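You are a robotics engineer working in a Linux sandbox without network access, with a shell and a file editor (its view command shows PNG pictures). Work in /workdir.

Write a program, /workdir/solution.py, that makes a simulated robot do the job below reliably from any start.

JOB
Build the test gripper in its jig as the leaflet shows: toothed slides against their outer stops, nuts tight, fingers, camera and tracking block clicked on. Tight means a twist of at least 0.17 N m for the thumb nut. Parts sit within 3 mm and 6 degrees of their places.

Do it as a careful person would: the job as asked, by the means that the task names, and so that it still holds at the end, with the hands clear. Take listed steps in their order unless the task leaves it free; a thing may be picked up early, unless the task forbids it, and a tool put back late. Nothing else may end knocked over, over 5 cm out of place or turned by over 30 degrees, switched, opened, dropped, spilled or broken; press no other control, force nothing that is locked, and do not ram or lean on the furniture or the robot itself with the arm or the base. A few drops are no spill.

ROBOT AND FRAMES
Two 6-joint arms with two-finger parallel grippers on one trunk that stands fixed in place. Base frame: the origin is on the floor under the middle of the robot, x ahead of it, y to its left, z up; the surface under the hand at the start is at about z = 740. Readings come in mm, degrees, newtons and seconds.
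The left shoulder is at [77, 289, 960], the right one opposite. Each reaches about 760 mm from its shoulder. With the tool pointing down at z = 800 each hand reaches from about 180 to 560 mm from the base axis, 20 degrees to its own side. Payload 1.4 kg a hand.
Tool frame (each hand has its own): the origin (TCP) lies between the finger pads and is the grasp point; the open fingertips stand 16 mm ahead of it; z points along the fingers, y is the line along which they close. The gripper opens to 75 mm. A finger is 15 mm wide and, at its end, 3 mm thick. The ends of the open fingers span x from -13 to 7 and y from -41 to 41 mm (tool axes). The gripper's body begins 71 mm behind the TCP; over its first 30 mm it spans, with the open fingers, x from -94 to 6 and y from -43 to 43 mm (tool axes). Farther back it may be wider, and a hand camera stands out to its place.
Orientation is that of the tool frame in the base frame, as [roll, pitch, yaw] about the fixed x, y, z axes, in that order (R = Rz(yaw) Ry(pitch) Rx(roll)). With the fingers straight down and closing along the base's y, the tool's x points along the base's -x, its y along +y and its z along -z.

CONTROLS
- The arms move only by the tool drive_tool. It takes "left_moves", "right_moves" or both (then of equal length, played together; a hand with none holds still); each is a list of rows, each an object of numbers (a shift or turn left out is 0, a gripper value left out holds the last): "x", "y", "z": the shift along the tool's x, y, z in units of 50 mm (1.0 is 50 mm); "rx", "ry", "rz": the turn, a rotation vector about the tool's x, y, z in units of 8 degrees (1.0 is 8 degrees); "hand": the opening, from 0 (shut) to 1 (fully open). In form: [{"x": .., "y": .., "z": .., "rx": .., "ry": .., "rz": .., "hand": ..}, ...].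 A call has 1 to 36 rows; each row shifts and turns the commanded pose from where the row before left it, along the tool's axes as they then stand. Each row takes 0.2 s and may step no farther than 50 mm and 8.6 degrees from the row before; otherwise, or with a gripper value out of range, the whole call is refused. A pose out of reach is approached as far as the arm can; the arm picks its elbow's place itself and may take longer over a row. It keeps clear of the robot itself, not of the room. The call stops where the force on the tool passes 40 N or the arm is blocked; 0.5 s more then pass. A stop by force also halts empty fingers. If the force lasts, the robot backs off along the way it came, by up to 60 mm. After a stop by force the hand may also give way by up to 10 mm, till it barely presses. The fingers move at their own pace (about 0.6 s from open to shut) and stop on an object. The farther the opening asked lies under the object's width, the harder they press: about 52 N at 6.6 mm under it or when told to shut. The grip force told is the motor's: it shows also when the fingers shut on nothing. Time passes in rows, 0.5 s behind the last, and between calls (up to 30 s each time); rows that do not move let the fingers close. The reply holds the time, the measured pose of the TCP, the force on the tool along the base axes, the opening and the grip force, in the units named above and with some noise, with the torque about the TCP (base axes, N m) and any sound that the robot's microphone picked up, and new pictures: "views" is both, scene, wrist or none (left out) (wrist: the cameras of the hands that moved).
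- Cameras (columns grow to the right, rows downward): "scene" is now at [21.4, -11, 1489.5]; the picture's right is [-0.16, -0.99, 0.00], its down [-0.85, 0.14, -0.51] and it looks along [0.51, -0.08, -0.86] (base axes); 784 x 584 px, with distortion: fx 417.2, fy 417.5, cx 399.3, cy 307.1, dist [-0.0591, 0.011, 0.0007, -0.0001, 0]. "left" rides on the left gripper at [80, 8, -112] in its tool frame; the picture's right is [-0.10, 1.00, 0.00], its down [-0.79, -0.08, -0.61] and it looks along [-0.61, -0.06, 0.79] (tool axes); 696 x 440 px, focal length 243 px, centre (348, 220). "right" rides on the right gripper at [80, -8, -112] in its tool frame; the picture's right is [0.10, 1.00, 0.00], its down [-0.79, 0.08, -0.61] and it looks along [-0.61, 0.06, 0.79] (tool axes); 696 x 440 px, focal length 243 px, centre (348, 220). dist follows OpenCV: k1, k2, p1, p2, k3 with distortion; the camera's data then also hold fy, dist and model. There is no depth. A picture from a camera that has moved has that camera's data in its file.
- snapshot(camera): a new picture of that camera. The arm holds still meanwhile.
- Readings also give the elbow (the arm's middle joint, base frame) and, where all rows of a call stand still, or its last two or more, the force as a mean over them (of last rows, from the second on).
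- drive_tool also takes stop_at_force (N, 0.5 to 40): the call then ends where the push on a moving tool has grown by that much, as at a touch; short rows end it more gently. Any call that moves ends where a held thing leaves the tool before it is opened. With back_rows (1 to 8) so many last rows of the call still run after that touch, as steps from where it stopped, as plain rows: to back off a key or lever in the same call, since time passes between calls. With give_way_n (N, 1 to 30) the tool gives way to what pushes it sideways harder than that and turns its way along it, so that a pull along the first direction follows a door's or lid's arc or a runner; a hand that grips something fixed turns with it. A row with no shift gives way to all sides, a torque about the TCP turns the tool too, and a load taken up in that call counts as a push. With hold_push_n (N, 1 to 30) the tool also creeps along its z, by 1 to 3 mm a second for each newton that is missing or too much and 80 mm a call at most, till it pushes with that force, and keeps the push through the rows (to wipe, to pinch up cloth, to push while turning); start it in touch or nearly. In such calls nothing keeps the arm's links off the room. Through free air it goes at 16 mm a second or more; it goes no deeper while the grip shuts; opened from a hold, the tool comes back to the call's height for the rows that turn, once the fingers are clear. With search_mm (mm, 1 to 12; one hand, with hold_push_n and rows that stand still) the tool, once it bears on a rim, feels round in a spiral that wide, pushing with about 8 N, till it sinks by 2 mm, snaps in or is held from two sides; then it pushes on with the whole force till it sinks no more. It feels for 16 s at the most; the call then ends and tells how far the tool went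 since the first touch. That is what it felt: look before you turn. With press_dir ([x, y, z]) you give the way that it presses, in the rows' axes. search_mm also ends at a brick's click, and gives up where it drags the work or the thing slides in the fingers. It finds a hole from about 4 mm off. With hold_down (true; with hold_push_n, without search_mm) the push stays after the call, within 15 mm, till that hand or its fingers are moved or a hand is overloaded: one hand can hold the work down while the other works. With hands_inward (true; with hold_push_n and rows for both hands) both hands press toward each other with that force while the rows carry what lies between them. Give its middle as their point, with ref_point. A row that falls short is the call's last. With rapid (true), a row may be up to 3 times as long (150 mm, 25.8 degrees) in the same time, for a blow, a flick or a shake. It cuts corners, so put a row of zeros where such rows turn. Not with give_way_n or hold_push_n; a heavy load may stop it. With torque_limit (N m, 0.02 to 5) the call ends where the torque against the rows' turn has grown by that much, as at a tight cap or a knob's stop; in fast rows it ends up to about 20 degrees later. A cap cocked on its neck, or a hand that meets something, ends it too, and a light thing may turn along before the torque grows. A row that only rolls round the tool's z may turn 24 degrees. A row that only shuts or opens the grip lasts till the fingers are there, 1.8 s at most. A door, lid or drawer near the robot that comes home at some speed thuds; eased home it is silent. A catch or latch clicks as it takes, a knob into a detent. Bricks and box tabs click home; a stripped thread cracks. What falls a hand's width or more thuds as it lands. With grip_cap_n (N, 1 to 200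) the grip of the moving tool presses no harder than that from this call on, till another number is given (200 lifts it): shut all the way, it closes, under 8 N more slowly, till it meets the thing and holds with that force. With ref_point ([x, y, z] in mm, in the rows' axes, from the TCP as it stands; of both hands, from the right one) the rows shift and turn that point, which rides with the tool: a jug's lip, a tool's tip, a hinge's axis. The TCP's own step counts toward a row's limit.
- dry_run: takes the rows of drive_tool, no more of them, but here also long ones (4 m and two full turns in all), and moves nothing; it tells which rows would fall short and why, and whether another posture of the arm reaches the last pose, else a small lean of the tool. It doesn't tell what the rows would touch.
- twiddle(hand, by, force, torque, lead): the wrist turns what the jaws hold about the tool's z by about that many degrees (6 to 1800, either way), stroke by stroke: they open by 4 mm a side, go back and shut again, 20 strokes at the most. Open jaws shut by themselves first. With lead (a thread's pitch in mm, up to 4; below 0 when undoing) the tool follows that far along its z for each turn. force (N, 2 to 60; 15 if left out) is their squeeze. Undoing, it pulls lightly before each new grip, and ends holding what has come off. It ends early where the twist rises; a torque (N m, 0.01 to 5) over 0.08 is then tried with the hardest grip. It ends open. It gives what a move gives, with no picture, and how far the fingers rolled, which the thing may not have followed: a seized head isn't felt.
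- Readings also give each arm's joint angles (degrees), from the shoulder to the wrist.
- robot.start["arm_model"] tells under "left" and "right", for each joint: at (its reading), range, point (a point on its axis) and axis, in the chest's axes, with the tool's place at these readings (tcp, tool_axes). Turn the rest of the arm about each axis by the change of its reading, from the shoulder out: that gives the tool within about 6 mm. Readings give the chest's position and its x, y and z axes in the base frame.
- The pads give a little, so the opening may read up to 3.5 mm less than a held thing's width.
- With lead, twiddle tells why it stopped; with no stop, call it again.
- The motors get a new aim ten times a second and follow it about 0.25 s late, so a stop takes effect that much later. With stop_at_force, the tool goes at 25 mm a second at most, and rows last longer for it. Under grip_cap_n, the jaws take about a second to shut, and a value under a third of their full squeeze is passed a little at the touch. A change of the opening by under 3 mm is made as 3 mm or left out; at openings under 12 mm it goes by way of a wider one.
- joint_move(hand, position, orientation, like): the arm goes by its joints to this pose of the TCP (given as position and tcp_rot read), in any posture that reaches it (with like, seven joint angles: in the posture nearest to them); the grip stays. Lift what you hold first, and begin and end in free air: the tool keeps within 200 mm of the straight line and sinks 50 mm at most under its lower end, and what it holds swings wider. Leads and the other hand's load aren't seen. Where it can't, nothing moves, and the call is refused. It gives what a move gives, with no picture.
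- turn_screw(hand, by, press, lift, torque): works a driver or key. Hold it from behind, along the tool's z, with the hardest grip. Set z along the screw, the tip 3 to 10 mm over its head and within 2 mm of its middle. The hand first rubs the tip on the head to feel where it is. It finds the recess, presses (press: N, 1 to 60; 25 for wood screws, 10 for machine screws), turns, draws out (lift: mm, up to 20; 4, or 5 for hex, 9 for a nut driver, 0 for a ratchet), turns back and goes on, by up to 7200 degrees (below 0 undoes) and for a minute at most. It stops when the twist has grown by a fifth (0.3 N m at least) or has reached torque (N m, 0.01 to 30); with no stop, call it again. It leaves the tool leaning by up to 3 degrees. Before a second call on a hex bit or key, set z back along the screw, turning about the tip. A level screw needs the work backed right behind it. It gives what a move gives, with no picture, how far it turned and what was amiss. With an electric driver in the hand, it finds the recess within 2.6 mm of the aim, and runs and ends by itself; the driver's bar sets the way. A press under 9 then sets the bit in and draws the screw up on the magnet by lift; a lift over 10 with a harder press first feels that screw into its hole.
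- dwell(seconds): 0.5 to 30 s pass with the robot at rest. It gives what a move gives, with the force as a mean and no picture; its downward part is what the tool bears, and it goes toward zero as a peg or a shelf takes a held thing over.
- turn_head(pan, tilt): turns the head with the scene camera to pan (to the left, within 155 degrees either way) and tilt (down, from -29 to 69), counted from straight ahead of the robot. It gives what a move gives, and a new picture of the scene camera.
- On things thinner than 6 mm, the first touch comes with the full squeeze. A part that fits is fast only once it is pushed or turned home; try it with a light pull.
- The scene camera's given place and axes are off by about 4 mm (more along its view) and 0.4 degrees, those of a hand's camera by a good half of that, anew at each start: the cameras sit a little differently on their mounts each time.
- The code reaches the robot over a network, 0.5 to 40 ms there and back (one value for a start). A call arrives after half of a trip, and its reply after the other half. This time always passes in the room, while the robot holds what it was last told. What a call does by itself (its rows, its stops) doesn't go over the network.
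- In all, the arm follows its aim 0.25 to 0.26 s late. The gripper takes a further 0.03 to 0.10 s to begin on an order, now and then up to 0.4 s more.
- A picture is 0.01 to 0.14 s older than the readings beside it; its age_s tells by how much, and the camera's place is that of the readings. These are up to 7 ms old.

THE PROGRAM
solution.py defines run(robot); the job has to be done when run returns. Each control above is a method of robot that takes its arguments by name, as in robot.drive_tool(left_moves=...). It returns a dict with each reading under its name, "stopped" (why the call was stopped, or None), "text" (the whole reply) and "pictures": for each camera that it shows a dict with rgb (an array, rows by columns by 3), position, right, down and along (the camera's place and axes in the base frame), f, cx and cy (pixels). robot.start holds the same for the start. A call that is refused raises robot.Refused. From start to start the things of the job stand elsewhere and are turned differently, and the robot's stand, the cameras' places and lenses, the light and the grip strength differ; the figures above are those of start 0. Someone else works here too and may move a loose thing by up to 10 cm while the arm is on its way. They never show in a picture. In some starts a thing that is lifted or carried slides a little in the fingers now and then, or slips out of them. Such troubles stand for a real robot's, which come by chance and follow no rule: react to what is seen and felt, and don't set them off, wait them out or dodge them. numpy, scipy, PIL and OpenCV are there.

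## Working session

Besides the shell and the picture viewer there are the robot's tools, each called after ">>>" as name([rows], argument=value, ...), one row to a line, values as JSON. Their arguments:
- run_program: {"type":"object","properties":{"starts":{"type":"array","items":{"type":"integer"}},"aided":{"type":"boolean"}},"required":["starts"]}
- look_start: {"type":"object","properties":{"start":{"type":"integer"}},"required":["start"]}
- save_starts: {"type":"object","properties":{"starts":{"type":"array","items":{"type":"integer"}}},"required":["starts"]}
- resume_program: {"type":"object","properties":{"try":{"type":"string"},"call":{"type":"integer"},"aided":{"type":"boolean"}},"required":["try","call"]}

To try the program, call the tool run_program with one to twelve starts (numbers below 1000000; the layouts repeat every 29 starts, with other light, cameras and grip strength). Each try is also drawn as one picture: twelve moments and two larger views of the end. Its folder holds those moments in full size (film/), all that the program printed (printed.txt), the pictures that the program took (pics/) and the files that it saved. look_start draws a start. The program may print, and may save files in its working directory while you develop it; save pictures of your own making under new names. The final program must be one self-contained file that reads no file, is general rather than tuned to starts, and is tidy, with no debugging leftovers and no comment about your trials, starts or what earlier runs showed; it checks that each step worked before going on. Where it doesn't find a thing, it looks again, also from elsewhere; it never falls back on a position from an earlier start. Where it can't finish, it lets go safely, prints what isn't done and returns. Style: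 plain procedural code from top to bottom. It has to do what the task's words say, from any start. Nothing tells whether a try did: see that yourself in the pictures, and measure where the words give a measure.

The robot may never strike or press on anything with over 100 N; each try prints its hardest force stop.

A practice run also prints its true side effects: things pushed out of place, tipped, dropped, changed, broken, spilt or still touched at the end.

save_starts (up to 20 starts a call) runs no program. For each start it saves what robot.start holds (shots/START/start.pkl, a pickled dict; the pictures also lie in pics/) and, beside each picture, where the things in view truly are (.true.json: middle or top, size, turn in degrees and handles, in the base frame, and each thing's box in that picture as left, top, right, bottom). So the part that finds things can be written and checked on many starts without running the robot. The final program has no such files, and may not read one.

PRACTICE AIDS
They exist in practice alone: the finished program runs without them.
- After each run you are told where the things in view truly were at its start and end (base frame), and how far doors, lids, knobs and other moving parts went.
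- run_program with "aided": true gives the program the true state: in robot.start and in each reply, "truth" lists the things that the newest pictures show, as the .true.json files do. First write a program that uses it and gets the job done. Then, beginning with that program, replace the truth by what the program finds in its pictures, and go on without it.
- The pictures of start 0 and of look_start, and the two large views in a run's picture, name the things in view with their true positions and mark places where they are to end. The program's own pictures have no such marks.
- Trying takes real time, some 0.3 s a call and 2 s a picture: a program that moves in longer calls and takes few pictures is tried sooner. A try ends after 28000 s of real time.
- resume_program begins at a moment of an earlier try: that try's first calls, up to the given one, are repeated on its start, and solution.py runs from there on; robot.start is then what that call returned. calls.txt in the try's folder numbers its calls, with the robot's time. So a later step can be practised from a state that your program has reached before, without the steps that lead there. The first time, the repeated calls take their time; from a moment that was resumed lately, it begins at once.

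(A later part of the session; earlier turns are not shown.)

>>> run_program(starts=[25302,461882,387596,805827,260805,558929,216854,519262,232917,197236,142148,887173])

```text
start 25302: the program ran to its end; ended at 1644 s after 893 calls; force stops 0; side effects: none; picture: runs/085_start25302/film.png
truly, at the start (base frame, mm): servo motor middle [423.0, 212.0, 766.0], turned 42.0 degrees; driver card middle [615.0, -114.0, 762.0], turned -90.0 degrees; guide deck middle [528.0, 261.0, 752.0], turned -114.0 degrees; brass pinion middle [409.0, 397.0, 749.0], turned -153.0 degrees; toothed slide middle [422.0, -96.0, 753.0], turned -175.0 degrees; toothed slide middle [486.0, -168.0, 753.0], turned -119.0 degrees; slotted cover middle [678.0, 239.0, 748.0], turned -179.0 degrees; rubber fingertip middle [669.0, -27.0, 749.0], turned -62.0 degrees; rubber fingertip middle [352.0, 12.0, 749.0], turned -95.0 degrees; thumb nut middle [442.0, 68.0, 748.0], turned 173.0 degrees; gripper finger middle [455.0, -23.0, 748.0], turned 141.0 degrees; thumb nut middle [347.0, -29.0, 748.0], turned -156.0 degrees; gripper finger middle [567.0, -189.0, 751.0], turned -105.0 degrees; wrist camera middle [520.0, -243.0, 752.0], turned -151.0 degrees; tracking block middle [604.0, 400.0, 752.0], turned -143.0 degrees; gripper housing middle [545.0, 80.0, 779.0], turned -90.0 degrees
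truly, at the end (base frame, mm): guide deck middle [544.0, 80.0, 786.0], turned -90.0 degrees; brass pinion middle [545.0, 80.0, 800.0], turned 179.0 degrees; toothed slide middle [553.0, 96.0, 804.0], turned 90.0 degrees; toothed slide middle [536.0, 63.0, 804.0], turned -90.0 degrees; slotted cover middle [544.0, 80.0, 807.0], turned 90.0 degrees; rubber fingertip middle [544.0, 51.0, 853.0], turned -91.0 degrees; rubber fingertip middle [545.0, 108.0, 853.0], turned -89.0 degrees; thumb nut middle [583.0, 80.0, 812.0], turned 140.0 degrees; gripper finger middle [545.0, 115.0, 832.0], turned 91.0 degrees; thumb nut middle [507.0, 80.0, 812.0], turned 170.0 degrees; gripper finger middle [544.0, 44.0, 832.0], turned -90.0 degrees; wrist camera middle [545.0, 10.0, 789.0], turned -90.0 degrees; tracking block middle [545.0, 150.0, 786.0], turned -90.0 degrees; tennis ball middle [570.0, 514.0, 777.0], turned -80.0 degrees; small grey dish middle [570.0, 514.0, 750.0], turned -80.0 degrees
The servo is in place.
The driver card is in place.
The guide deck is in place.
The pinion is in place.
The left slide is in place.
The right slide is in place.
The cover is in place.
The far thumb nut is in place.
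The near thumb nut is in place.
Trouble: the left arm was stopped: stopped in row 5 (left hand): the held thing left the tool; the commanded pose is now the measured one.
The tracking block is in place.
The wrist camera is in place.
The left finger is in place.
The right finger is in place.
The left fingertip is in place.
The right fingertip is in place.
The gripper is built.

start 461882: the program ran to its end; ended at 1564 s after 840 calls; force stops 0; side effects: none; picture: runs/085_start461882/film.png
truly, at the start (base frame, mm): servo motor middle [438.0, 299.0, 766.0], turned -167.0 degrees; driver card middle [565.0, -214.0, 762.0], turned -90.0 degrees; guide deck middle [456.0, 192.0, 752.0], turned -170.0 degrees; brass pinion middle [334.0, 55.0, 749.0], turned -19.0 degrees; toothed slide middle [486.0, -203.0, 753.0], turned 94.0 degrees; toothed slide middle [387.0, -197.0, 753.0], turned -157.0 degrees; slotted cover middle [635.0, 221.0, 748.0], turned 58.0 degrees; rubber fingertip middle [382.0, -127.0, 749.0], turned 65.0 degrees; rubber fingertip middle [606.0, 19.0, 749.0], turned 99.0 degrees; thumb nut middle [404.0, -18.0, 748.0], turned 17.0 degrees; gripper finger middle [643.0, -144.0, 748.0], turned 1.0 degrees; thumb nut middle [321.0, -174.0, 748.0], turned 119.0 degrees; gripper finger middle [543.0, -346.0, 753.0], turned -67.0 degrees; wrist camera middle [397.0, -341.0, 752.0], turned 72.0 degrees; tracking block middle [672.0, 13.0, 752.0], turned 15.0 degrees; gripper housing middle [495.0, -20.0, 779.0], turned -90.0 degrees
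truly, at the end (base frame, mm): guide deck middle [494.0, -20.0, 786.0], turned 90.0 degrees; brass pinion middle [495.0, -20.0, 800.0], turned 0.0 degrees; toothed slide middle [502.0, -3.0, 804.0], turned 90.0 degrees; toothed slide middle [486.0, -38.0, 804.0], turned -90.0 degrees; slotted cover middle [494.0, -20.0, 807.0], turned 90.0 degrees; rubber fingertip middle [495.0, 9.0, 853.0], turned 89.0 degrees; rubber fingertip middle [494.0, -50.0, 853.0], turned 90.0 degrees; thumb nut middle [457.0, -20.0, 812.0], turned 111.0 degrees; gripper finger middle [494.0, -57.0, 832.0], turned -90.0 degrees; thumb nut middle [533.0, -20.0, 812.0], turned -87.0 degrees; gripper finger middle [495.0, 16.0, 832.0], turned 89.0 degrees; wrist camera middle [495.0, -90.0, 789.0], turned -90.0 degrees; tracking block middle [495.0, 50.0, 786.0], turned -90.0 degrees; tennis ball middle [438.0, 432.0, 777.0], turned -77.0 degrees; small grey dish middle [438.0, 432.0, 750.0], turned -77.0 degrees
The servo is in place.
The driver card is in place.
The guide deck is in place.
The pinion is in place.
The left slide is in place.
The right slide is in place.
The cover is in place.
The far thumb nut is in place.
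The near thumb nut is in place.
Trouble: the block is not where it was.
The tracking block is in place.
The wrist camera is in place.
The left finger is in place.
The right finger is in place.
The left fingertip is in place.
The right fingertip is in place.
The gripper is built.

start 387596: the program ran to its end; ended at 1579 s after 875 calls; force stops 0; side effects: none; picture: runs/085_start387596/film.png
truly, at the start (base frame, mm): servo motor middle [414.0, 273.0, 766.0], turned -104.0 degrees; driver card middle [565.0, -214.0, 762.0], turned -90.0 degrees; guide deck middle [335.0, 138.0, 752.0], turned -1.0 degrees; brass pinion middle [348.0, 280.0, 749.0], turned 106.0 degrees; toothed slide middle [377.0, -131.0, 753.0], turned -156.0 degrees; toothed slide middle [351.0, -249.0, 753.0], turned -67.0 degrees; slotted cover middle [553.0, 193.0, 748.0], turned -125.0 degrees; rubber fingertip middle [402.0, -218.0, 749.0], turned -5.0 degrees; rubber fingertip middle [661.0, -173.0, 749.0], turned -158.0 degrees; thumb nut middle [344.0, -8.0, 748.0], turned 50.0 degrees; gripper finger middle [490.0, -205.0, 748.0], turned 157.0 degrees; thumb nut middle [313.0, -67.0, 748.0], turned -89.0 degrees; gripper finger middle [609.0, -419.0, 748.0], turned -7.0 degrees; wrist camera middle [461.0, -314.0, 752.0], turned -72.0 degrees; tracking block middle [445.0, 198.0, 752.0], turned -135.0 degrees; gripper housing middle [495.0, -20.0, 779.0], turned -90.0 degrees
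truly, at the end (base frame, mm): guide deck middle [495.0, -20.0, 786.0], turned 90.0 degrees; brass pinion middle [494.0, -20.0, 800.0], turned -180.0 degrees; toothed slide middle [503.0, -3.0, 804.0], turned 90.0 degrees; toothed slide middle [486.0, -37.0, 804.0], turned -90.0 degrees; slotted cover middle [495.0, -20.0, 807.0], turned -90.0 degrees; rubber fingertip middle [495.0, 9.0, 853.0], turned -90.0 degrees; rubber fingertip middle [494.0, -49.0, 853.0], turned -89.0 degrees; thumb nut middle [533.0, -20.0, 812.0], turned -8.0 degrees; gripper finger middle [495.0, 16.0, 832.0], turned 90.0 degrees; thumb nut middle [457.0, -20.0, 812.0], turned -91.0 degrees; gripper finger middle [494.0, -56.0, 832.0], turned -89.0 degrees; wrist camera middle [495.0, -90.0, 789.0], turned -90.0 degrees; tracking block middle [494.0, 50.0, 786.0], turned -91.0 degrees; tennis ball middle [584.0, 431.0, 777.0], turned -61.0 degrees; small grey dish middle [584.0, 431.0, 750.0], turned -61.0 degrees
The servo is in place.
The driver card is in place.
The guide deck is in place.
The pinion is in place.
The left slide is in place.
The right slide is in place.
The cover is in place.
The far thumb nut is in place.
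The near thumb nut is in place.
The tracking block is in place.
The wrist camera is in place.
The left finger is in place.
The right finger is in place.
The left fingertip is in place.
The right fingertip is in place.
The gripper is built.

start 805827: the program ran to its end; ended at 1664 s after 921 calls; force stops 0; side effects: none; picture: runs/085_start805827/film.png
truly, at the start (base frame, mm): servo motor middle [398.0, 325.0, 766.0], turned 130.0 degrees; driver card middle [565.0, -214.0, 762.0], turned -90.0 degrees; guide deck middle [390.0, 194.0, 752.0], turned 175.0 degrees; brass pinion middle [398.0, 17.0, 749.0], turned -144.0 degrees; toothed slide middle [317.0, -224.0, 753.0], turned -52.0 degrees; toothed slide middle [363.0, -319.0, 753.0], turned -130.0 degrees; slotted cover middle [585.0, 320.0, 748.0], turned -101.0 degrees; rubber fingertip middle [356.0, -60.0, 749.0], turned -71.0 degrees; rubber fingertip middle [487.0, -145.0, 749.0], turned 166.0 degrees; thumb nut middle [402.0, 85.0, 748.0], turned -171.0 degrees; gripper finger middle [650.0, -239.0, 748.0], turned -37.0 degrees; thumb nut middle [386.0, -109.0, 748.0], turned 133.0 degrees; gripper finger middle [645.0, -349.0, 748.0], turned -144.0 degrees; wrist camera middle [457.0, -285.0, 752.0], turned 100.0 degrees; tracking block middle [489.0, 187.0, 752.0], turned -5.0 degrees; tennis ball middle [441.0, 434.0, 777.0], turned -67.0 degrees
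truly, at the end (base frame, mm): guide deck middle [494.0, -20.0, 786.0], turned 90.0 degrees; brass pinion middle [495.0, -20.0, 800.0], turned 179.0 degrees; toothed slide middle [502.0, -3.0, 804.0], turned 89.0 degrees; slotted cover middle [494.0, -20.0, 807.0], turned -90.0 degrees; rubber fingertip middle [495.0, 9.0, 853.0], turned -91.0 degrees; rubber fingertip middle [494.0, -49.0, 853.0], turned 89.0 degrees; thumb nut middle [533.0, -20.0, 812.0], turned 129.0 degrees; gripper finger middle [495.0, 16.0, 832.0], turned 89.0 degrees; thumb nut middle [457.0, -20.0, 812.0], turned 75.0 degrees; gripper finger middle [494.0, -56.0, 832.0], turned -91.0 degrees; wrist camera middle [495.0, -90.0, 789.0], turned -90.0 degrees; tracking block middle [495.0, 50.0, 786.0], turned -91.0 degrees; tennis ball middle [441.0, 434.0, 777.0], turned -67.0 degrees; small grey dish middle [441.0, 434.0, 750.0], turned -67.0 degrees
The servo is in place.
The driver card is in place.
The guide deck is in place.
The pinion is in place.
The left slide is in place.
The right slide is in place.
The cover is in place.
The far thumb nut is in place.
Trouble: the nut has turned in the jaws, and its tilt can't be told from above.
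The near thumb nut is in place.
The tracking block is in place.
The wrist camera is in place.
The left finger is in place.
The right finger is in place.
The left fingertip is in place.
The right fingertip is in place.
The gripper is built.

start 260805: the program ran to its end; ended at 1600 s after 865 calls; force stops 0; side effects: none; picture: runs/085_start260805/film.png
truly, at the start (base frame, mm): servo motor middle [370.0, 240.0, 766.0], turned 81.0 degrees; driver card middle [615.0, -264.0, 762.0], turned -90.0 degrees; guide deck middle [531.0, 114.0, 752.0], turned -86.0 degrees; brass pinion middle [402.0, 157.0, 749.0], turned 71.0 degrees; toothed slide middle [431.0, -208.0, 753.0], turned -172.0 degrees; toothed slide middle [382.0, -346.0, 753.0], turned -107.0 degrees; slotted cover middle [730.0, 169.0, 748.0], turned -58.0 degrees; rubber fingertip middle [564.0, -218.0, 749.0], turned 97.0 degrees; rubber fingertip middle [435.0, -25.0, 749.0], turned 175.0 degrees; thumb nut middle [391.0, 99.0, 748.0], turned -108.0 degrees; gripper finger middle [607.0, -298.0, 753.0], turned 116.0 degrees; thumb nut middle [439.0, -72.0, 748.0], turned 70.0 degrees; gripper finger middle [566.0, -385.0, 748.0], turned 3.0 degrees; wrist camera middle [456.0, -360.0, 752.0], turned 77.0 degrees; tracking block middle [517.0, 215.0, 752.0], turned -19.0 degrees; tennis ball middle [506.0, 379.0, 777.0], turned -113.0 degrees
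truly, at the end (base frame, mm): guide deck middle [544.0, -70.0, 786.0], turned -90.0 degrees; brass pinion middle [545.0, -70.0, 800.0], turned 90.0 degrees; toothed slide middle [553.0, -53.0, 804.0], turned 90.0 degrees; slotted cover middle [544.0, -70.0, 807.0], turned -90.0 degrees; rubber fingertip middle [544.0, -100.0, 853.0], turned 90.0 degrees; rubber fingertip middle [545.0, -41.0, 853.0], turned 90.0 degrees; thumb nut middle [507.0, -70.0, 812.0], turned 178.0 degrees; gripper finger middle [544.0, -107.0, 832.0], turned -91.0 degrees; thumb nut middle [583.0, -71.0, 812.0], turned 108.0 degrees; gripper finger middle [545.0, -34.0, 832.0], turned 90.0 degrees; wrist camera middle [545.0, -141.0, 789.0], turned -91.0 degrees; tracking block middle [545.0, -1.0, 786.0], turned -90.0 degrees; tennis ball middle [506.0, 379.0, 777.0], turned -113.0 degrees; small grey dish middle [506.0, 379.0, 750.0], turned -113.0 degrees
The servo is in place.
The driver card is in place.
The guide deck is in place.
Trouble: the pinion is not where it was.
The pinion is in place.
The left slide is in place.
The right slide is in place.
The cover is in place.
The far thumb nut is in place.
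The near thumb nut is in place.
The tracking block is in place.
The wrist camera is in place.
The left finger is in place.
Trouble: the finger is not where it was.
The right finger is in place.
The left fingertip is in place.
The right fingertip is in place.
The gripper is built.

start 558929: the program ran to its end; ended at 1594 s after 858 calls; force stops 0; side effects: none; picture: runs/085_start558929/film.png
truly, at the start (base frame, mm): servo motor middle [309.0, -211.0, 766.0], turned -84.0 degrees; driver card middle [565.0, -264.0, 762.0], turned -90.0 degrees; guide deck middle [327.0, 140.0, 752.0], turned -42.0 degrees; brass pinion middle [380.0, 12.0, 749.0], turned -124.0 degrees; toothed slide middle [427.0, -258.0, 753.0], turned 83.0 degrees; toothed slide middle [330.0, -351.0, 753.0], turned 130.0 degrees; slotted cover middle [573.0, 183.0, 748.0], turned 135.0 degrees; rubber fingertip middle [581.0, -27.0, 749.0], turned 67.0 degrees; rubber fingertip middle [668.0, -250.0, 749.0], turned -102.0 degrees; thumb nut middle [309.0, -4.0, 748.0], turned -151.0 degrees; gripper finger middle [480.0, -286.0, 748.0], turned 156.0 degrees; thumb nut middle [401.0, -143.0, 748.0], turned -46.0 degrees; gripper finger middle [447.0, -441.0, 748.0], turned -115.0 degrees; wrist camera middle [346.0, -288.0, 752.0], turned -99.0 degrees; tracking block middle [460.0, 61.0, 752.0], turned -146.0 degrees; gripper housing middle [495.0, -70.0, 779.0], turned -90.0 degrees
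truly, at the end (base frame, mm): guide deck middle [494.0, -70.0, 786.0], turned -91.0 degrees; brass pinion middle [495.0, -70.0, 800.0], turned 177.0 degrees; toothed slide middle [502.0, -54.0, 804.0], turned 89.0 degrees; slotted cover middle [494.0, -70.0, 807.0], turned 89.0 degrees; rubber fingertip middle [494.0, -99.0, 853.0], turned 90.0 degrees; rubber fingertip middle [494.0, -41.0, 853.0], turned -91.0 degrees; thumb nut middle [457.0, -70.0, 812.0], turned -177.0 degrees; gripper finger middle [495.0, -35.0, 832.0], turned 88.0 degrees; thumb nut middle [533.0, -71.0, 812.0], turned -80.0 degrees; gripper finger middle [494.0, -106.0, 832.0], turned -90.0 degrees; wrist camera middle [494.0, -140.0, 789.0], turned -91.0 degrees; tracking block middle [496.0, 0.0, 786.0], turned -90.0 degrees; tennis ball middle [562.0, 336.0, 777.0], turned -114.0 degrees
The servo is in place.
The driver card is in place.
The guide deck is in place.
The pinion is in place.
The left slide is in place.
The right slide is in place.
The cover is in place.
The far thumb nut is in place.
The near thumb nut is in place.
The tracking block is in place.
The wrist camera is in place.
The left finger is in place.
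The right finger is in place.
The left fingertip is in place.
The right fingertip is in place.
The gripper is built.

start 216854: the program ran to its end; ended at 1602 s after 871 calls; force stops 0; side effects: none; picture: runs/085_start216854/film.png
truly, at the start (base frame, mm): servo motor middle [471.0, 215.0, 766.0], turned -71.0 degrees; driver card middle [565.0, -214.0, 762.0], turned -90.0 degrees; guide deck middle [371.0, 157.0, 752.0], turned -116.0 degrees; brass pinion middle [327.0, 296.0, 749.0], turned -88.0 degrees; toothed slide middle [394.0, -165.0, 753.0], turned 85.0 degrees; toothed slide middle [405.0, -403.0, 753.0], turned 3.0 degrees; slotted cover middle [650.0, 13.0, 748.0], turned -34.0 degrees; rubber fingertip middle [300.0, -33.0, 749.0], turned 20.0 degrees; rubber fingertip middle [581.0, -412.0, 749.0], turned -44.0 degrees; thumb nut middle [405.0, 62.0, 748.0], turned -86.0 degrees; gripper finger middle [520.0, -301.0, 748.0], turned -164.0 degrees; thumb nut middle [300.0, -176.0, 748.0], turned 72.0 degrees; gripper finger middle [652.0, -407.0, 748.0], turned 56.0 degrees; wrist camera middle [379.0, -293.0, 752.0], turned 3.0 degrees; tracking block middle [373.0, 266.0, 752.0], turned -80.0 degrees; tennis ball middle [384.0, 392.0, 777.0], turned -70.0 degrees
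truly, at the end (base frame, mm): guide deck middle [494.0, -20.0, 786.0], turned -90.0 degrees; brass pinion middle [495.0, -20.0, 800.0], turned 178.0 degrees; toothed slide middle [503.0, -3.0, 804.0], turned 89.0 degrees; slotted cover middle [494.0, -20.0, 807.0], turned -90.0 degrees; rubber fingertip middle [495.0, 8.0, 853.0], turned 89.0 degrees; rubber fingertip middle [495.0, -48.0, 853.0], turned -91.0 degrees; thumb nut middle [533.0, -20.0, 812.0], turned 143.0 degrees; gripper finger middle [495.0, 16.0, 832.0], turned 89.0 degrees; thumb nut middle [457.0, -20.0, 812.0], turned 121.0 degrees; gripper finger middle [494.0, -56.0, 832.0], turned -91.0 degrees; wrist camera middle [494.0, -90.0, 789.0], turned -90.0 degrees; tracking block middle [495.0, 50.0, 786.0], turned -90.0 degrees; tennis ball middle [384.0, 392.0, 777.0], turned -70.0 degrees; small grey dish middle [384.0, 392.0, 750.0], turned -70.0 degrees
The servo is in place.
The driver card is in place.
The guide deck is in place.
The pinion is in place.
The left slide is in place.
The right slide is in place.
The cover is in place.
The far thumb nut is in place.
The near thumb nut is in place.
The tracking block is in place.
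The wrist camera is in place.
The left finger is in place.
The right finger is in place.
The left fingertip is in place.
The right fingertip is in place.
The gripper is built.

start 519262: the program ran to its end; ended at 1716 s after 971 calls; force stops 0; side effects: none; picture: runs/085_start519262/film.png
truly, at the start (base frame, mm): servo motor middle [349.0, 367.0, 766.0], turned 45.0 degrees; driver card middle [565.0, -214.0, 762.0], turned -90.0 degrees; guide deck middle [369.0, 119.0, 752.0], turned -77.0 degrees; brass pinion middle [397.0, 235.0, 749.0], turned -133.0 degrees; toothed slide middle [371.0, -127.0, 753.0], turned 56.0 degrees; toothed slide middle [302.0, -265.0, 753.0], turned -94.0 degrees; slotted cover middle [630.0, -2.0, 748.0], turned -74.0 degrees; rubber fingertip middle [355.0, -268.0, 749.0], turned -97.0 degrees; rubber fingertip middle [636.0, -432.0, 749.0], turned -49.0 degrees; thumb nut middle [277.0, -37.0, 748.0], turned -28.0 degrees; gripper finger middle [612.0, -118.0, 748.0], turned 180.0 degrees; thumb nut middle [391.0, -5.0, 748.0], turned -94.0 degrees; gripper finger middle [609.0, -283.0, 751.0], turned -41.0 degrees; wrist camera middle [437.0, -301.0, 752.0], turned -33.0 degrees; tracking block middle [480.0, 176.0, 752.0], turned 78.0 degrees; gripper housing middle [495.0, -20.0, 779.0], turned -90.0 degrees
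truly, at the end (base frame, mm): guide deck middle [495.0, -20.0, 786.0], turned -91.0 degrees; brass pinion middle [495.0, -20.0, 800.0], turned -179.0 degrees; toothed slide middle [503.0, -3.0, 804.0], turned 89.0 degrees; slotted cover middle [495.0, -20.0, 807.0], turned -91.0 degrees; rubber fingertip middle [495.0, 9.0, 853.0], turned -92.0 degrees; rubber fingertip middle [495.0, -49.0, 853.0], turned 88.0 degrees; thumb nut middle [457.0, -20.0, 812.0], turned 124.0 degrees; gripper finger middle [494.0, -56.0, 832.0], turned -92.0 degrees; thumb nut middle [533.0, -21.0, 812.0], turned 175.0 degrees; gripper finger middle [495.0, 16.0, 832.0], turned 89.0 degrees; wrist camera middle [494.0, -90.0, 789.0], turned -91.0 degrees; tracking block middle [496.0, 50.0, 786.0], turned -90.0 degrees; tennis ball middle [498.0, 357.0, 777.0], turned -124.0 degrees; small grey dish middle [498.0, 357.0, 750.0], turned -124.0 degrees
The servo is in place.
The driver card is in place.
The guide deck is in place.
The pinion is in place.
The left slide is in place.
The right slide is in place.
The cover is in place.
The far thumb nut is in place.
The near thumb nut is in place.
The tracking block is in place.
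Trouble: the right arm was stopped: it fell short.
The wrist camera is in place.
The left finger is in place.
The right finger is in place.
Trouble: the left fingertip does not go in.
The left fingertip is in place.
The right fingertip is in place.
The gripper is built.

start 232917: the program ran to its end; ended at 1496 s after 836 calls; force stops 0; side effects: none; picture: runs/085_start232917/film.png
truly, at the start (base frame, mm): servo motor middle [594.0, 61.0, 766.0], turned -121.0 degrees; driver card middle [565.0, -214.0, 762.0], turned -90.0 degrees; guide deck middle [468.0, 205.0, 752.0], turned 120.0 degrees; brass pinion middle [317.0, 179.0, 749.0], turned -45.0 degrees; toothed slide middle [350.0, -155.0, 753.0], turned 126.0 degrees; toothed slide middle [377.0, -435.0, 753.0], turned 15.0 degrees; slotted cover middle [621.0, 282.0, 748.0], turned -93.0 degrees; rubber fingertip middle [332.0, -27.0, 749.0], turned -159.0 degrees; rubber fingertip middle [412.0, -294.0, 749.0], turned 30.0 degrees; thumb nut middle [411.0, -101.0, 748.0], turned 174.0 degrees; gripper finger middle [508.0, -353.0, 748.0], turned 25.0 degrees; thumb nut middle [381.0, 5.0, 748.0], turned 11.0 degrees; gripper finger middle [591.0, -419.0, 748.0], turned -89.0 degrees; wrist camera middle [400.0, -248.0, 752.0], turned -170.0 degrees; tracking block middle [604.0, 137.0, 752.0], turned 9.0 degrees; tennis ball middle [362.0, 372.0, 777.0], turned -84.0 degrees
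truly, at the end (base frame, mm): guide deck middle [494.0, -20.0, 786.0], turned 90.0 degrees; brass pinion middle [495.0, -20.0, 800.0], turned -91.0 degrees; toothed slide middle [502.0, -3.0, 804.0], turned 90.0 degrees; slotted cover middle [494.0, -20.0, 807.0], turned -90.0 degrees; rubber fingertip middle [494.0, 9.0, 853.0], turned -90.0 degrees; rubber fingertip middle [494.0, -48.0, 853.0], turned 89.0 degrees; thumb nut middle [533.0, -20.0, 812.0], turned 134.0 degrees; gripper finger middle [494.0, 16.0, 832.0], turned 90.0 degrees; thumb nut middle [457.0, -20.0, 812.0], turned -44.0 degrees; gripper finger middle [494.0, -55.0, 832.0], turned -91.0 degrees; wrist camera middle [495.0, -90.0, 789.0], turned -90.0 degrees; tracking block middle [495.0, 50.0, 786.0], turned -90.0 degrees; tennis ball middle [362.0, 372.0, 777.0], turned -84.0 degrees; small grey dish middle [362.0, 372.0, 750.0], turned -84.0 degrees
The servo is in place.
The driver card is in place.
The guide deck is in place.
The pinion is in place.
The left slide is in place.
The right slide is in place.
The cover is in place.
The far thumb nut is in place.
The near thumb nut is in place.
The tracking block is in place.
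The wrist camera is in place.
The left finger is in place.
The right finger is in place.
The left fingertip is in place.
The right fingertip is in place.
The gripper is built.

start 197236: the program ran to its end; ended at 1568 s after 819 calls; force stops 0; side effects: none; picture: runs/085_start197236/film.png
truly, at the start (base frame, mm): servo motor middle [410.0, 266.0, 766.0], turned 144.0 degrees; driver card middle [565.0, -114.0, 762.0], turned -90.0 degrees; guide deck middle [614.0, 108.0, 752.0], turned -178.0 degrees; brass pinion middle [301.0, 342.0, 749.0], turned -109.0 degrees; toothed slide middle [316.0, -185.0, 753.0], turned 109.0 degrees; toothed slide middle [480.0, -221.0, 753.0], turned 143.0 degrees; slotted cover middle [566.0, 319.0, 748.0], turned 152.0 degrees; rubber fingertip middle [564.0, -302.0, 749.0], turned -49.0 degrees; rubber fingertip middle [398.0, 120.0, 749.0], turned -105.0 degrees; thumb nut middle [351.0, 216.0, 748.0], turned 121.0 degrees; gripper finger middle [584.0, -193.0, 753.0], turned -138.0 degrees; thumb nut middle [309.0, 21.0, 748.0], turned 144.0 degrees; gripper finger middle [443.0, -293.0, 748.0], turned -127.0 degrees; wrist camera middle [384.0, -175.0, 752.0], turned -144.0 degrees; tracking block middle [471.0, 278.0, 752.0], turned -2.0 degrees; gripper housing middle [495.0, 80.0, 779.0], turned -90.0 degrees
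truly, at the end (base frame, mm): guide deck middle [494.0, 80.0, 786.0], turned 90.0 degrees; brass pinion middle [494.0, 80.0, 800.0], turned -91.0 degrees; toothed slide middle [503.0, 98.0, 804.0], turned 90.0 degrees; toothed slide middle [486.0, 64.0, 804.0], turned -90.0 degrees; slotted cover middle [495.0, 80.0, 807.0], turned 90.0 degrees; rubber fingertip middle [495.0, 52.0, 853.0], turned -90.0 degrees; rubber fingertip middle [495.0, 109.0, 853.0], turned -90.0 degrees; thumb nut middle [533.0, 80.0, 812.0], turned -69.0 degrees; gripper finger middle [495.0, 117.0, 832.0], turned 89.0 degrees; thumb nut middle [457.0, 80.0, 812.0], turned 47.0 degrees; gripper finger middle [495.0, 45.0, 832.0], turned -90.0 degrees; wrist camera middle [495.0, 10.0, 789.0], turned -90.0 degrees; tracking block middle [495.0, 150.0, 786.0], turned -91.0 degrees; tennis ball middle [452.0, 521.0, 777.0], turned -75.0 degrees; small grey dish middle [452.0, 521.0, 750.0], turned -75.0 degrees
The servo is in place.
The driver card is in place.
Trouble: the right arm was stopped: stopped in row 22 (right hand): the held thing left the tool; the commanded pose is now the measured one.
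The guide deck is in place.
The pinion is in place.
The left slide is in place.
The right slide is in place.
The cover is in place.
The far thumb nut is in place.
The near thumb nut is in place.
The tracking block is in place.
The wrist camera is in place.
The left finger is in place.
The right finger is in place.
The left fingertip is in place.
The right fingertip is in place.
The gripper is built.

start 142148: the program ran to its end; ended at 1589 s after 882 calls; force stops 0; side effects: none; picture: runs/085_start142148/film.png
truly, at the start (base frame, mm): servo motor middle [369.0, 214.0, 766.0], turned -54.0 degrees; driver card middle [615.0, -214.0, 762.0], turned -90.0 degrees; guide deck middle [517.0, 165.0, 752.0], turned -85.0 degrees; brass pinion middle [393.0, 95.0, 749.0], turned 55.0 degrees; toothed slide middle [369.0, -182.0, 753.0], turned -71.0 degrees; toothed slide middle [481.0, -334.0, 753.0], turned 66.0 degrees; slotted cover middle [677.0, 191.0, 748.0], turned -56.0 degrees; rubber fingertip middle [657.0, -71.0, 749.0], turned -48.0 degrees; rubber fingertip middle [686.0, -155.0, 749.0], turned -32.0 degrees; thumb nut middle [406.0, 6.0, 748.0], turned -90.0 degrees; gripper finger middle [449.0, -248.0, 748.0], turned -146.0 degrees; thumb nut middle [433.0, -74.0, 748.0], turned -86.0 degrees; gripper finger middle [590.0, -399.0, 748.0], turned 92.0 degrees; wrist camera middle [363.0, -388.0, 752.0], turned -146.0 degrees; tracking block middle [341.0, 127.0, 752.0], turned 110.0 degrees; gripper housing middle [545.0, -20.0, 779.0], turned -90.0 degrees
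truly, at the end (base frame, mm): guide deck middle [544.0, -20.0, 786.0], turned -90.0 degrees; brass pinion middle [544.0, -19.0, 800.0], turned -2.0 degrees; toothed slide middle [552.0, -2.0, 804.0], turned 90.0 degrees; slotted cover middle [544.0, -20.0, 807.0], turned -90.0 degrees; rubber fingertip middle [544.0, 10.0, 853.0], turned -91.0 degrees; rubber fingertip middle [545.0, -48.0, 853.0], turned -92.0 degrees; thumb nut middle [507.0, -20.0, 812.0], turned -84.0 degrees; gripper finger middle [544.0, 17.0, 832.0], turned 90.0 degrees; thumb nut middle [583.0, -20.0, 812.0], turned -80.0 degrees; gripper finger middle [544.0, -55.0, 832.0], turned -92.0 degrees; wrist camera middle [545.0, -90.0, 789.0], turned -90.0 degrees; tracking block middle [545.0, 50.0, 786.0], turned -90.0 degrees; tennis ball middle [482.0, 419.0, 777.0], turned -87.0 degrees; small grey dish middle [482.0, 419.0, 750.0], turned -87.0 degrees
The servo is in place.
The driver card is in place.
The guide deck is in place.
The pinion is in place.
The left slide is in place.
The right slide is in place.
The cover is in place.
The far thumb nut is in place.
The near thumb nut is in place.
The tracking block is in place.
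The wrist camera is in place.
The left finger is in place.
The right finger is in place.
The left fingertip is in place.
The right fingertip is in place.
The gripper is built.

start 887173: the program ran to its end; ended at 1785 s after 979 calls; force stops 0; side effects: none; picture: runs/085_start887173/film.png
truly, at the start (base frame, mm): servo motor middle [357.0, 282.0, 766.0], turned 46.0 degrees; driver card middle [615.0, -164.0, 762.0], turned -90.0 degrees; guide deck middle [397.0, 137.0, 752.0], turned -97.0 degrees; brass pinion middle [529.0, 306.0, 749.0], turned 125.0 degrees; toothed slide middle [465.0, -190.0, 753.0], turned -30.0 degrees; toothed slide middle [458.0, -353.0, 753.0], turned -41.0 degrees; slotted cover middle [698.0, 6.0, 748.0], turned 87.0 degrees; rubber fingertip middle [681.0, -160.0, 749.0], turned 62.0 degrees; rubber fingertip middle [441.0, -127.0, 749.0], turned 42.0 degrees; thumb nut middle [327.0, 43.0, 748.0], turned 162.0 degrees; gripper finger middle [600.0, -241.0, 753.0], turned 3.0 degrees; thumb nut middle [434.0, -5.0, 748.0], turned -15.0 degrees; gripper finger middle [660.0, -387.0, 748.0], turned 82.0 degrees; wrist camera middle [396.0, -272.0, 752.0], turned -157.0 degrees; tracking block middle [484.0, 163.0, 752.0], turned -60.0 degrees; gripper housing middle [545.0, 30.0, 779.0], turned -90.0 degrees
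truly, at the end (base frame, mm): guide deck middle [545.0, 29.0, 786.0], turned -90.0 degrees; brass pinion middle [546.0, 29.0, 800.0], turned 91.0 degrees; toothed slide middle [554.0, 46.0, 804.0], turned 90.0 degrees; toothed slide middle [537.0, 12.0, 804.0], turned -90.0 degrees; slotted cover middle [545.0, 29.0, 807.0], turned 90.0 degrees; rubber fingertip middle [546.0, 0.0, 853.0], turned 90.0 degrees; rubber fingertip middle [546.0, 58.0, 853.0], turned 90.0 degrees; thumb nut middle [507.0, 29.0, 812.0], turned 50.0 degrees; gripper finger middle [545.0, -7.0, 832.0], turned -90.0 degrees; thumb nut middle [583.0, 29.0, 812.0], turned -42.0 degrees; gripper finger middle [545.0, 65.0, 832.0], turned 90.0 degrees; wrist camera middle [545.0, -41.0, 789.0], turned -91.0 degrees; tracking block middle [545.0, 99.0, 786.0], turned -90.0 degrees; tennis ball middle [485.0, 417.0, 777.0], turned -83.0 degrees; small grey dish middle [485.0, 417.0, 750.0], turned -83.0 degrees
The servo is in place.
The driver card is in place.
The guide deck is in place.
The pinion is in place.
The left slide is in place.
The right slide is in place.
The cover is in place.
The far thumb nut is in place.
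The near thumb nut is in place.
The tracking block is in place.
The wrist camera is in place.
The left finger is in place.
The right finger is in place.
The left fingertip is in place.
The right fingertip is in place.
The gripper is built.
```

View /workdir/runs/085_start25302/film.png

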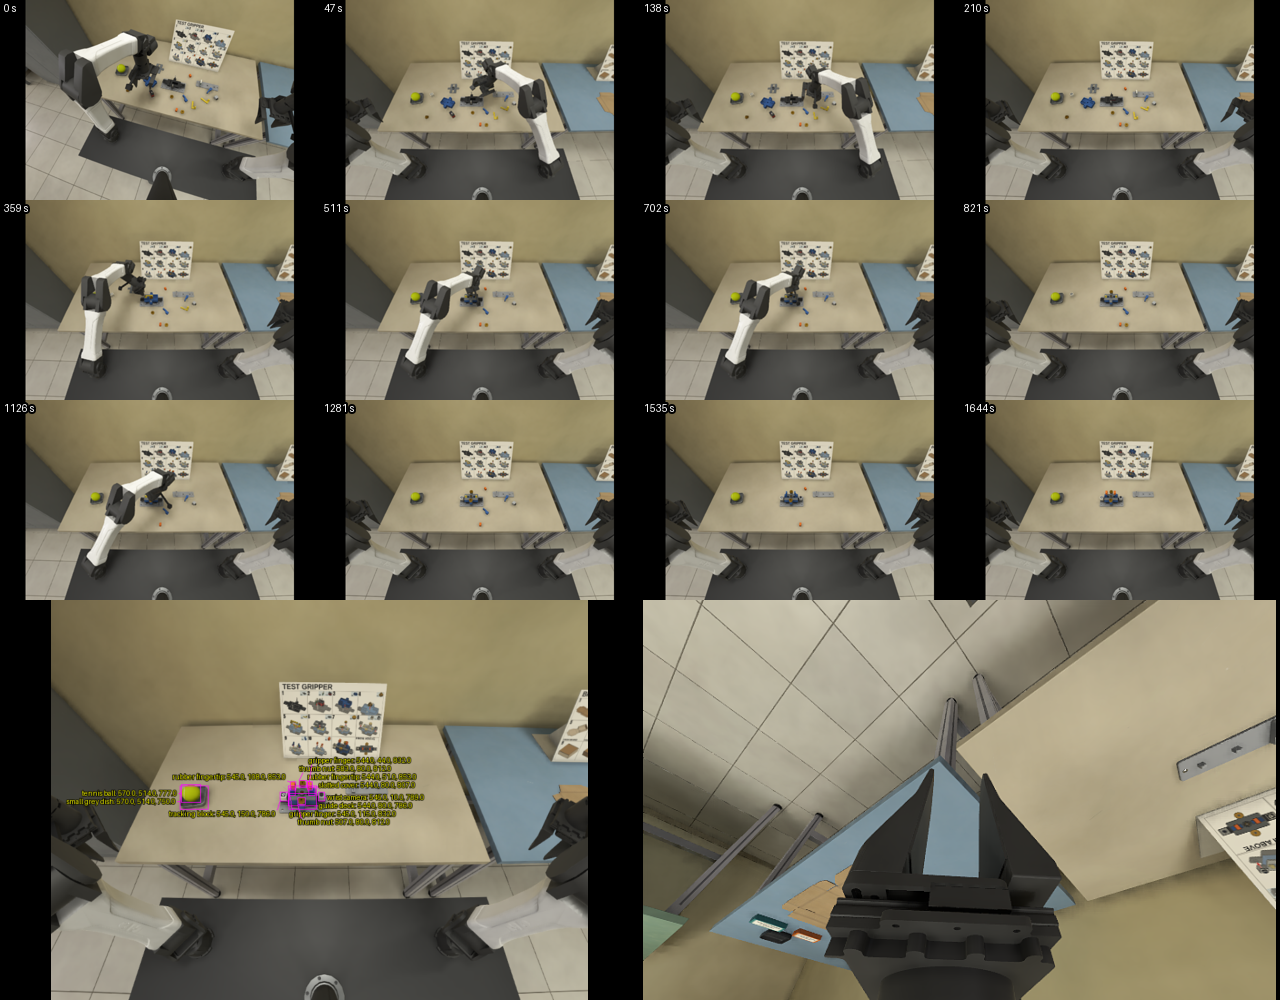

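View /workdir/runs/085_start519262/film.png

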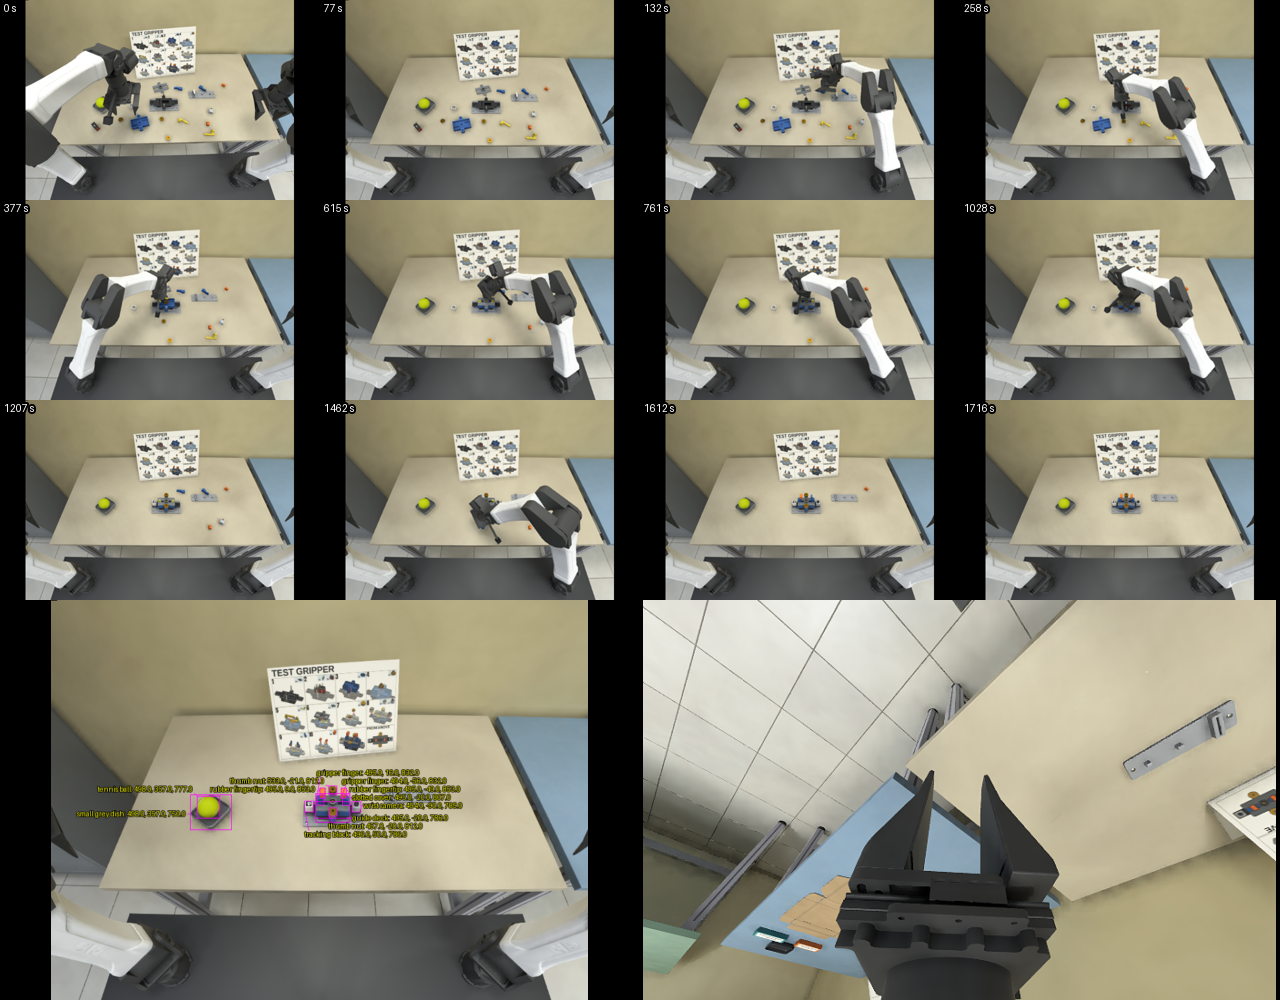

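View /workdir/runs/085_start197236/film.png

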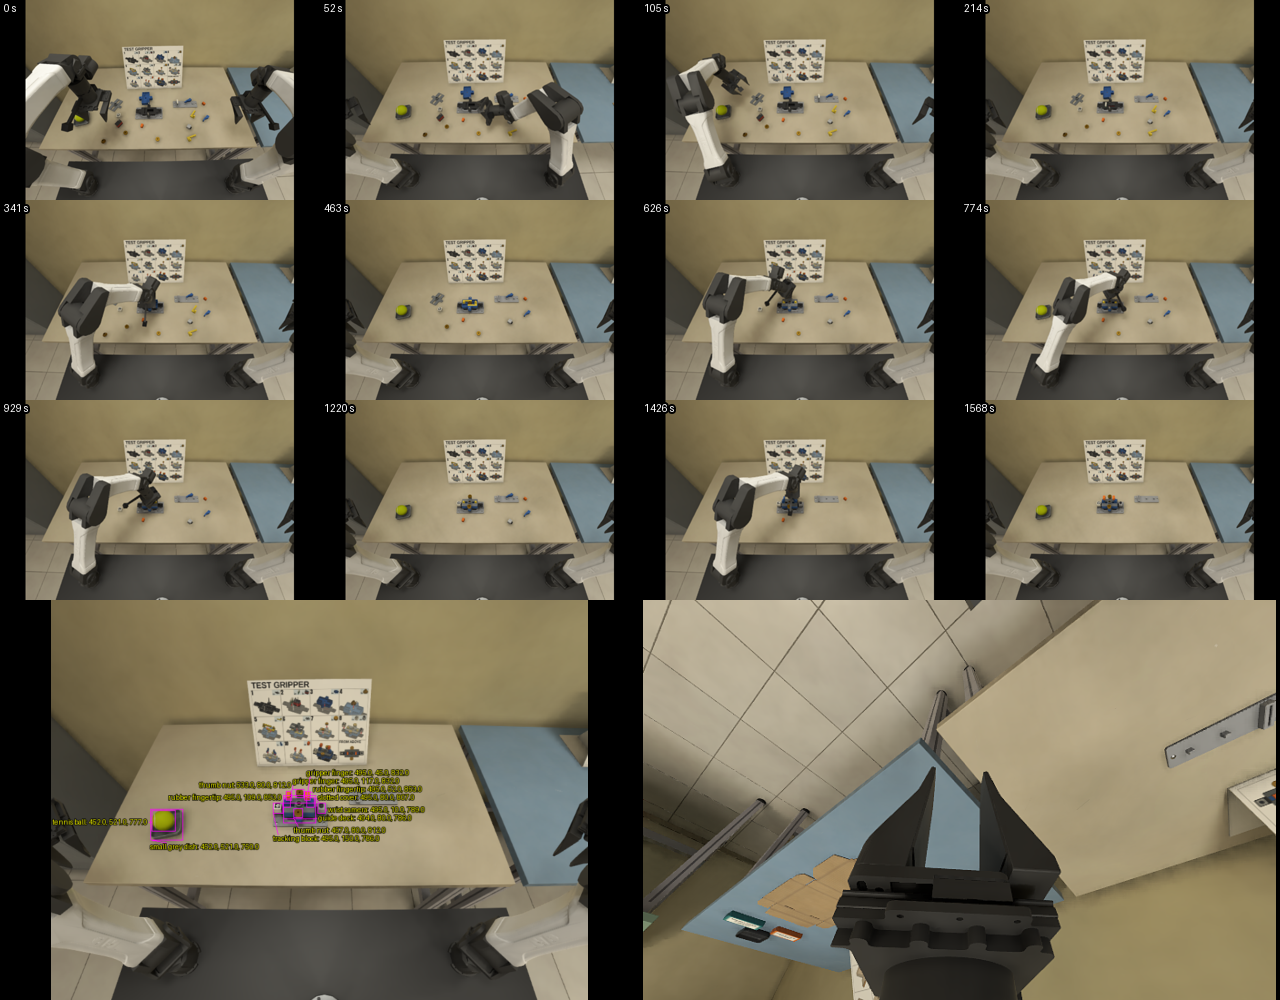

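```bash
cd /workdir; md5sum solution.py; ls runs/085_start25302; for d in runs/085_*; do echo "== $d"; grep -i -c thud $d/calls.txt; grep -i -n "thud\|crack" $d/calls.txt | cut -c1-260; done; head -5 runs/085_start25302/calls.txt | cut -c1-300; grep -n -i twiddle runs/085_start25302/calls.txt | cut -c1-400
```

```text
c361cae1ac7a5050fa26f2570374f334  solution.py
calls.txt
film
film.png
pics
printed.txt
solution.py
== runs/085_start142148
0
== runs/085_start197236
0
== runs/085_start216854
0
== runs/085_start232917
0
== runs/085_start25302
0
== runs/085_start260805
0
== runs/085_start387596
0
== runs/085_start461882
0
== runs/085_start519262
0
== runs/085_start558929
0
== runs/085_start805827
0
== runs/085_start887173
0
1 2.8 s drive_tool
2 5.1 s drive_tool
3 6.3 s turn_head
4 6.3 s snapshot
5 7.0 s snapshot
```

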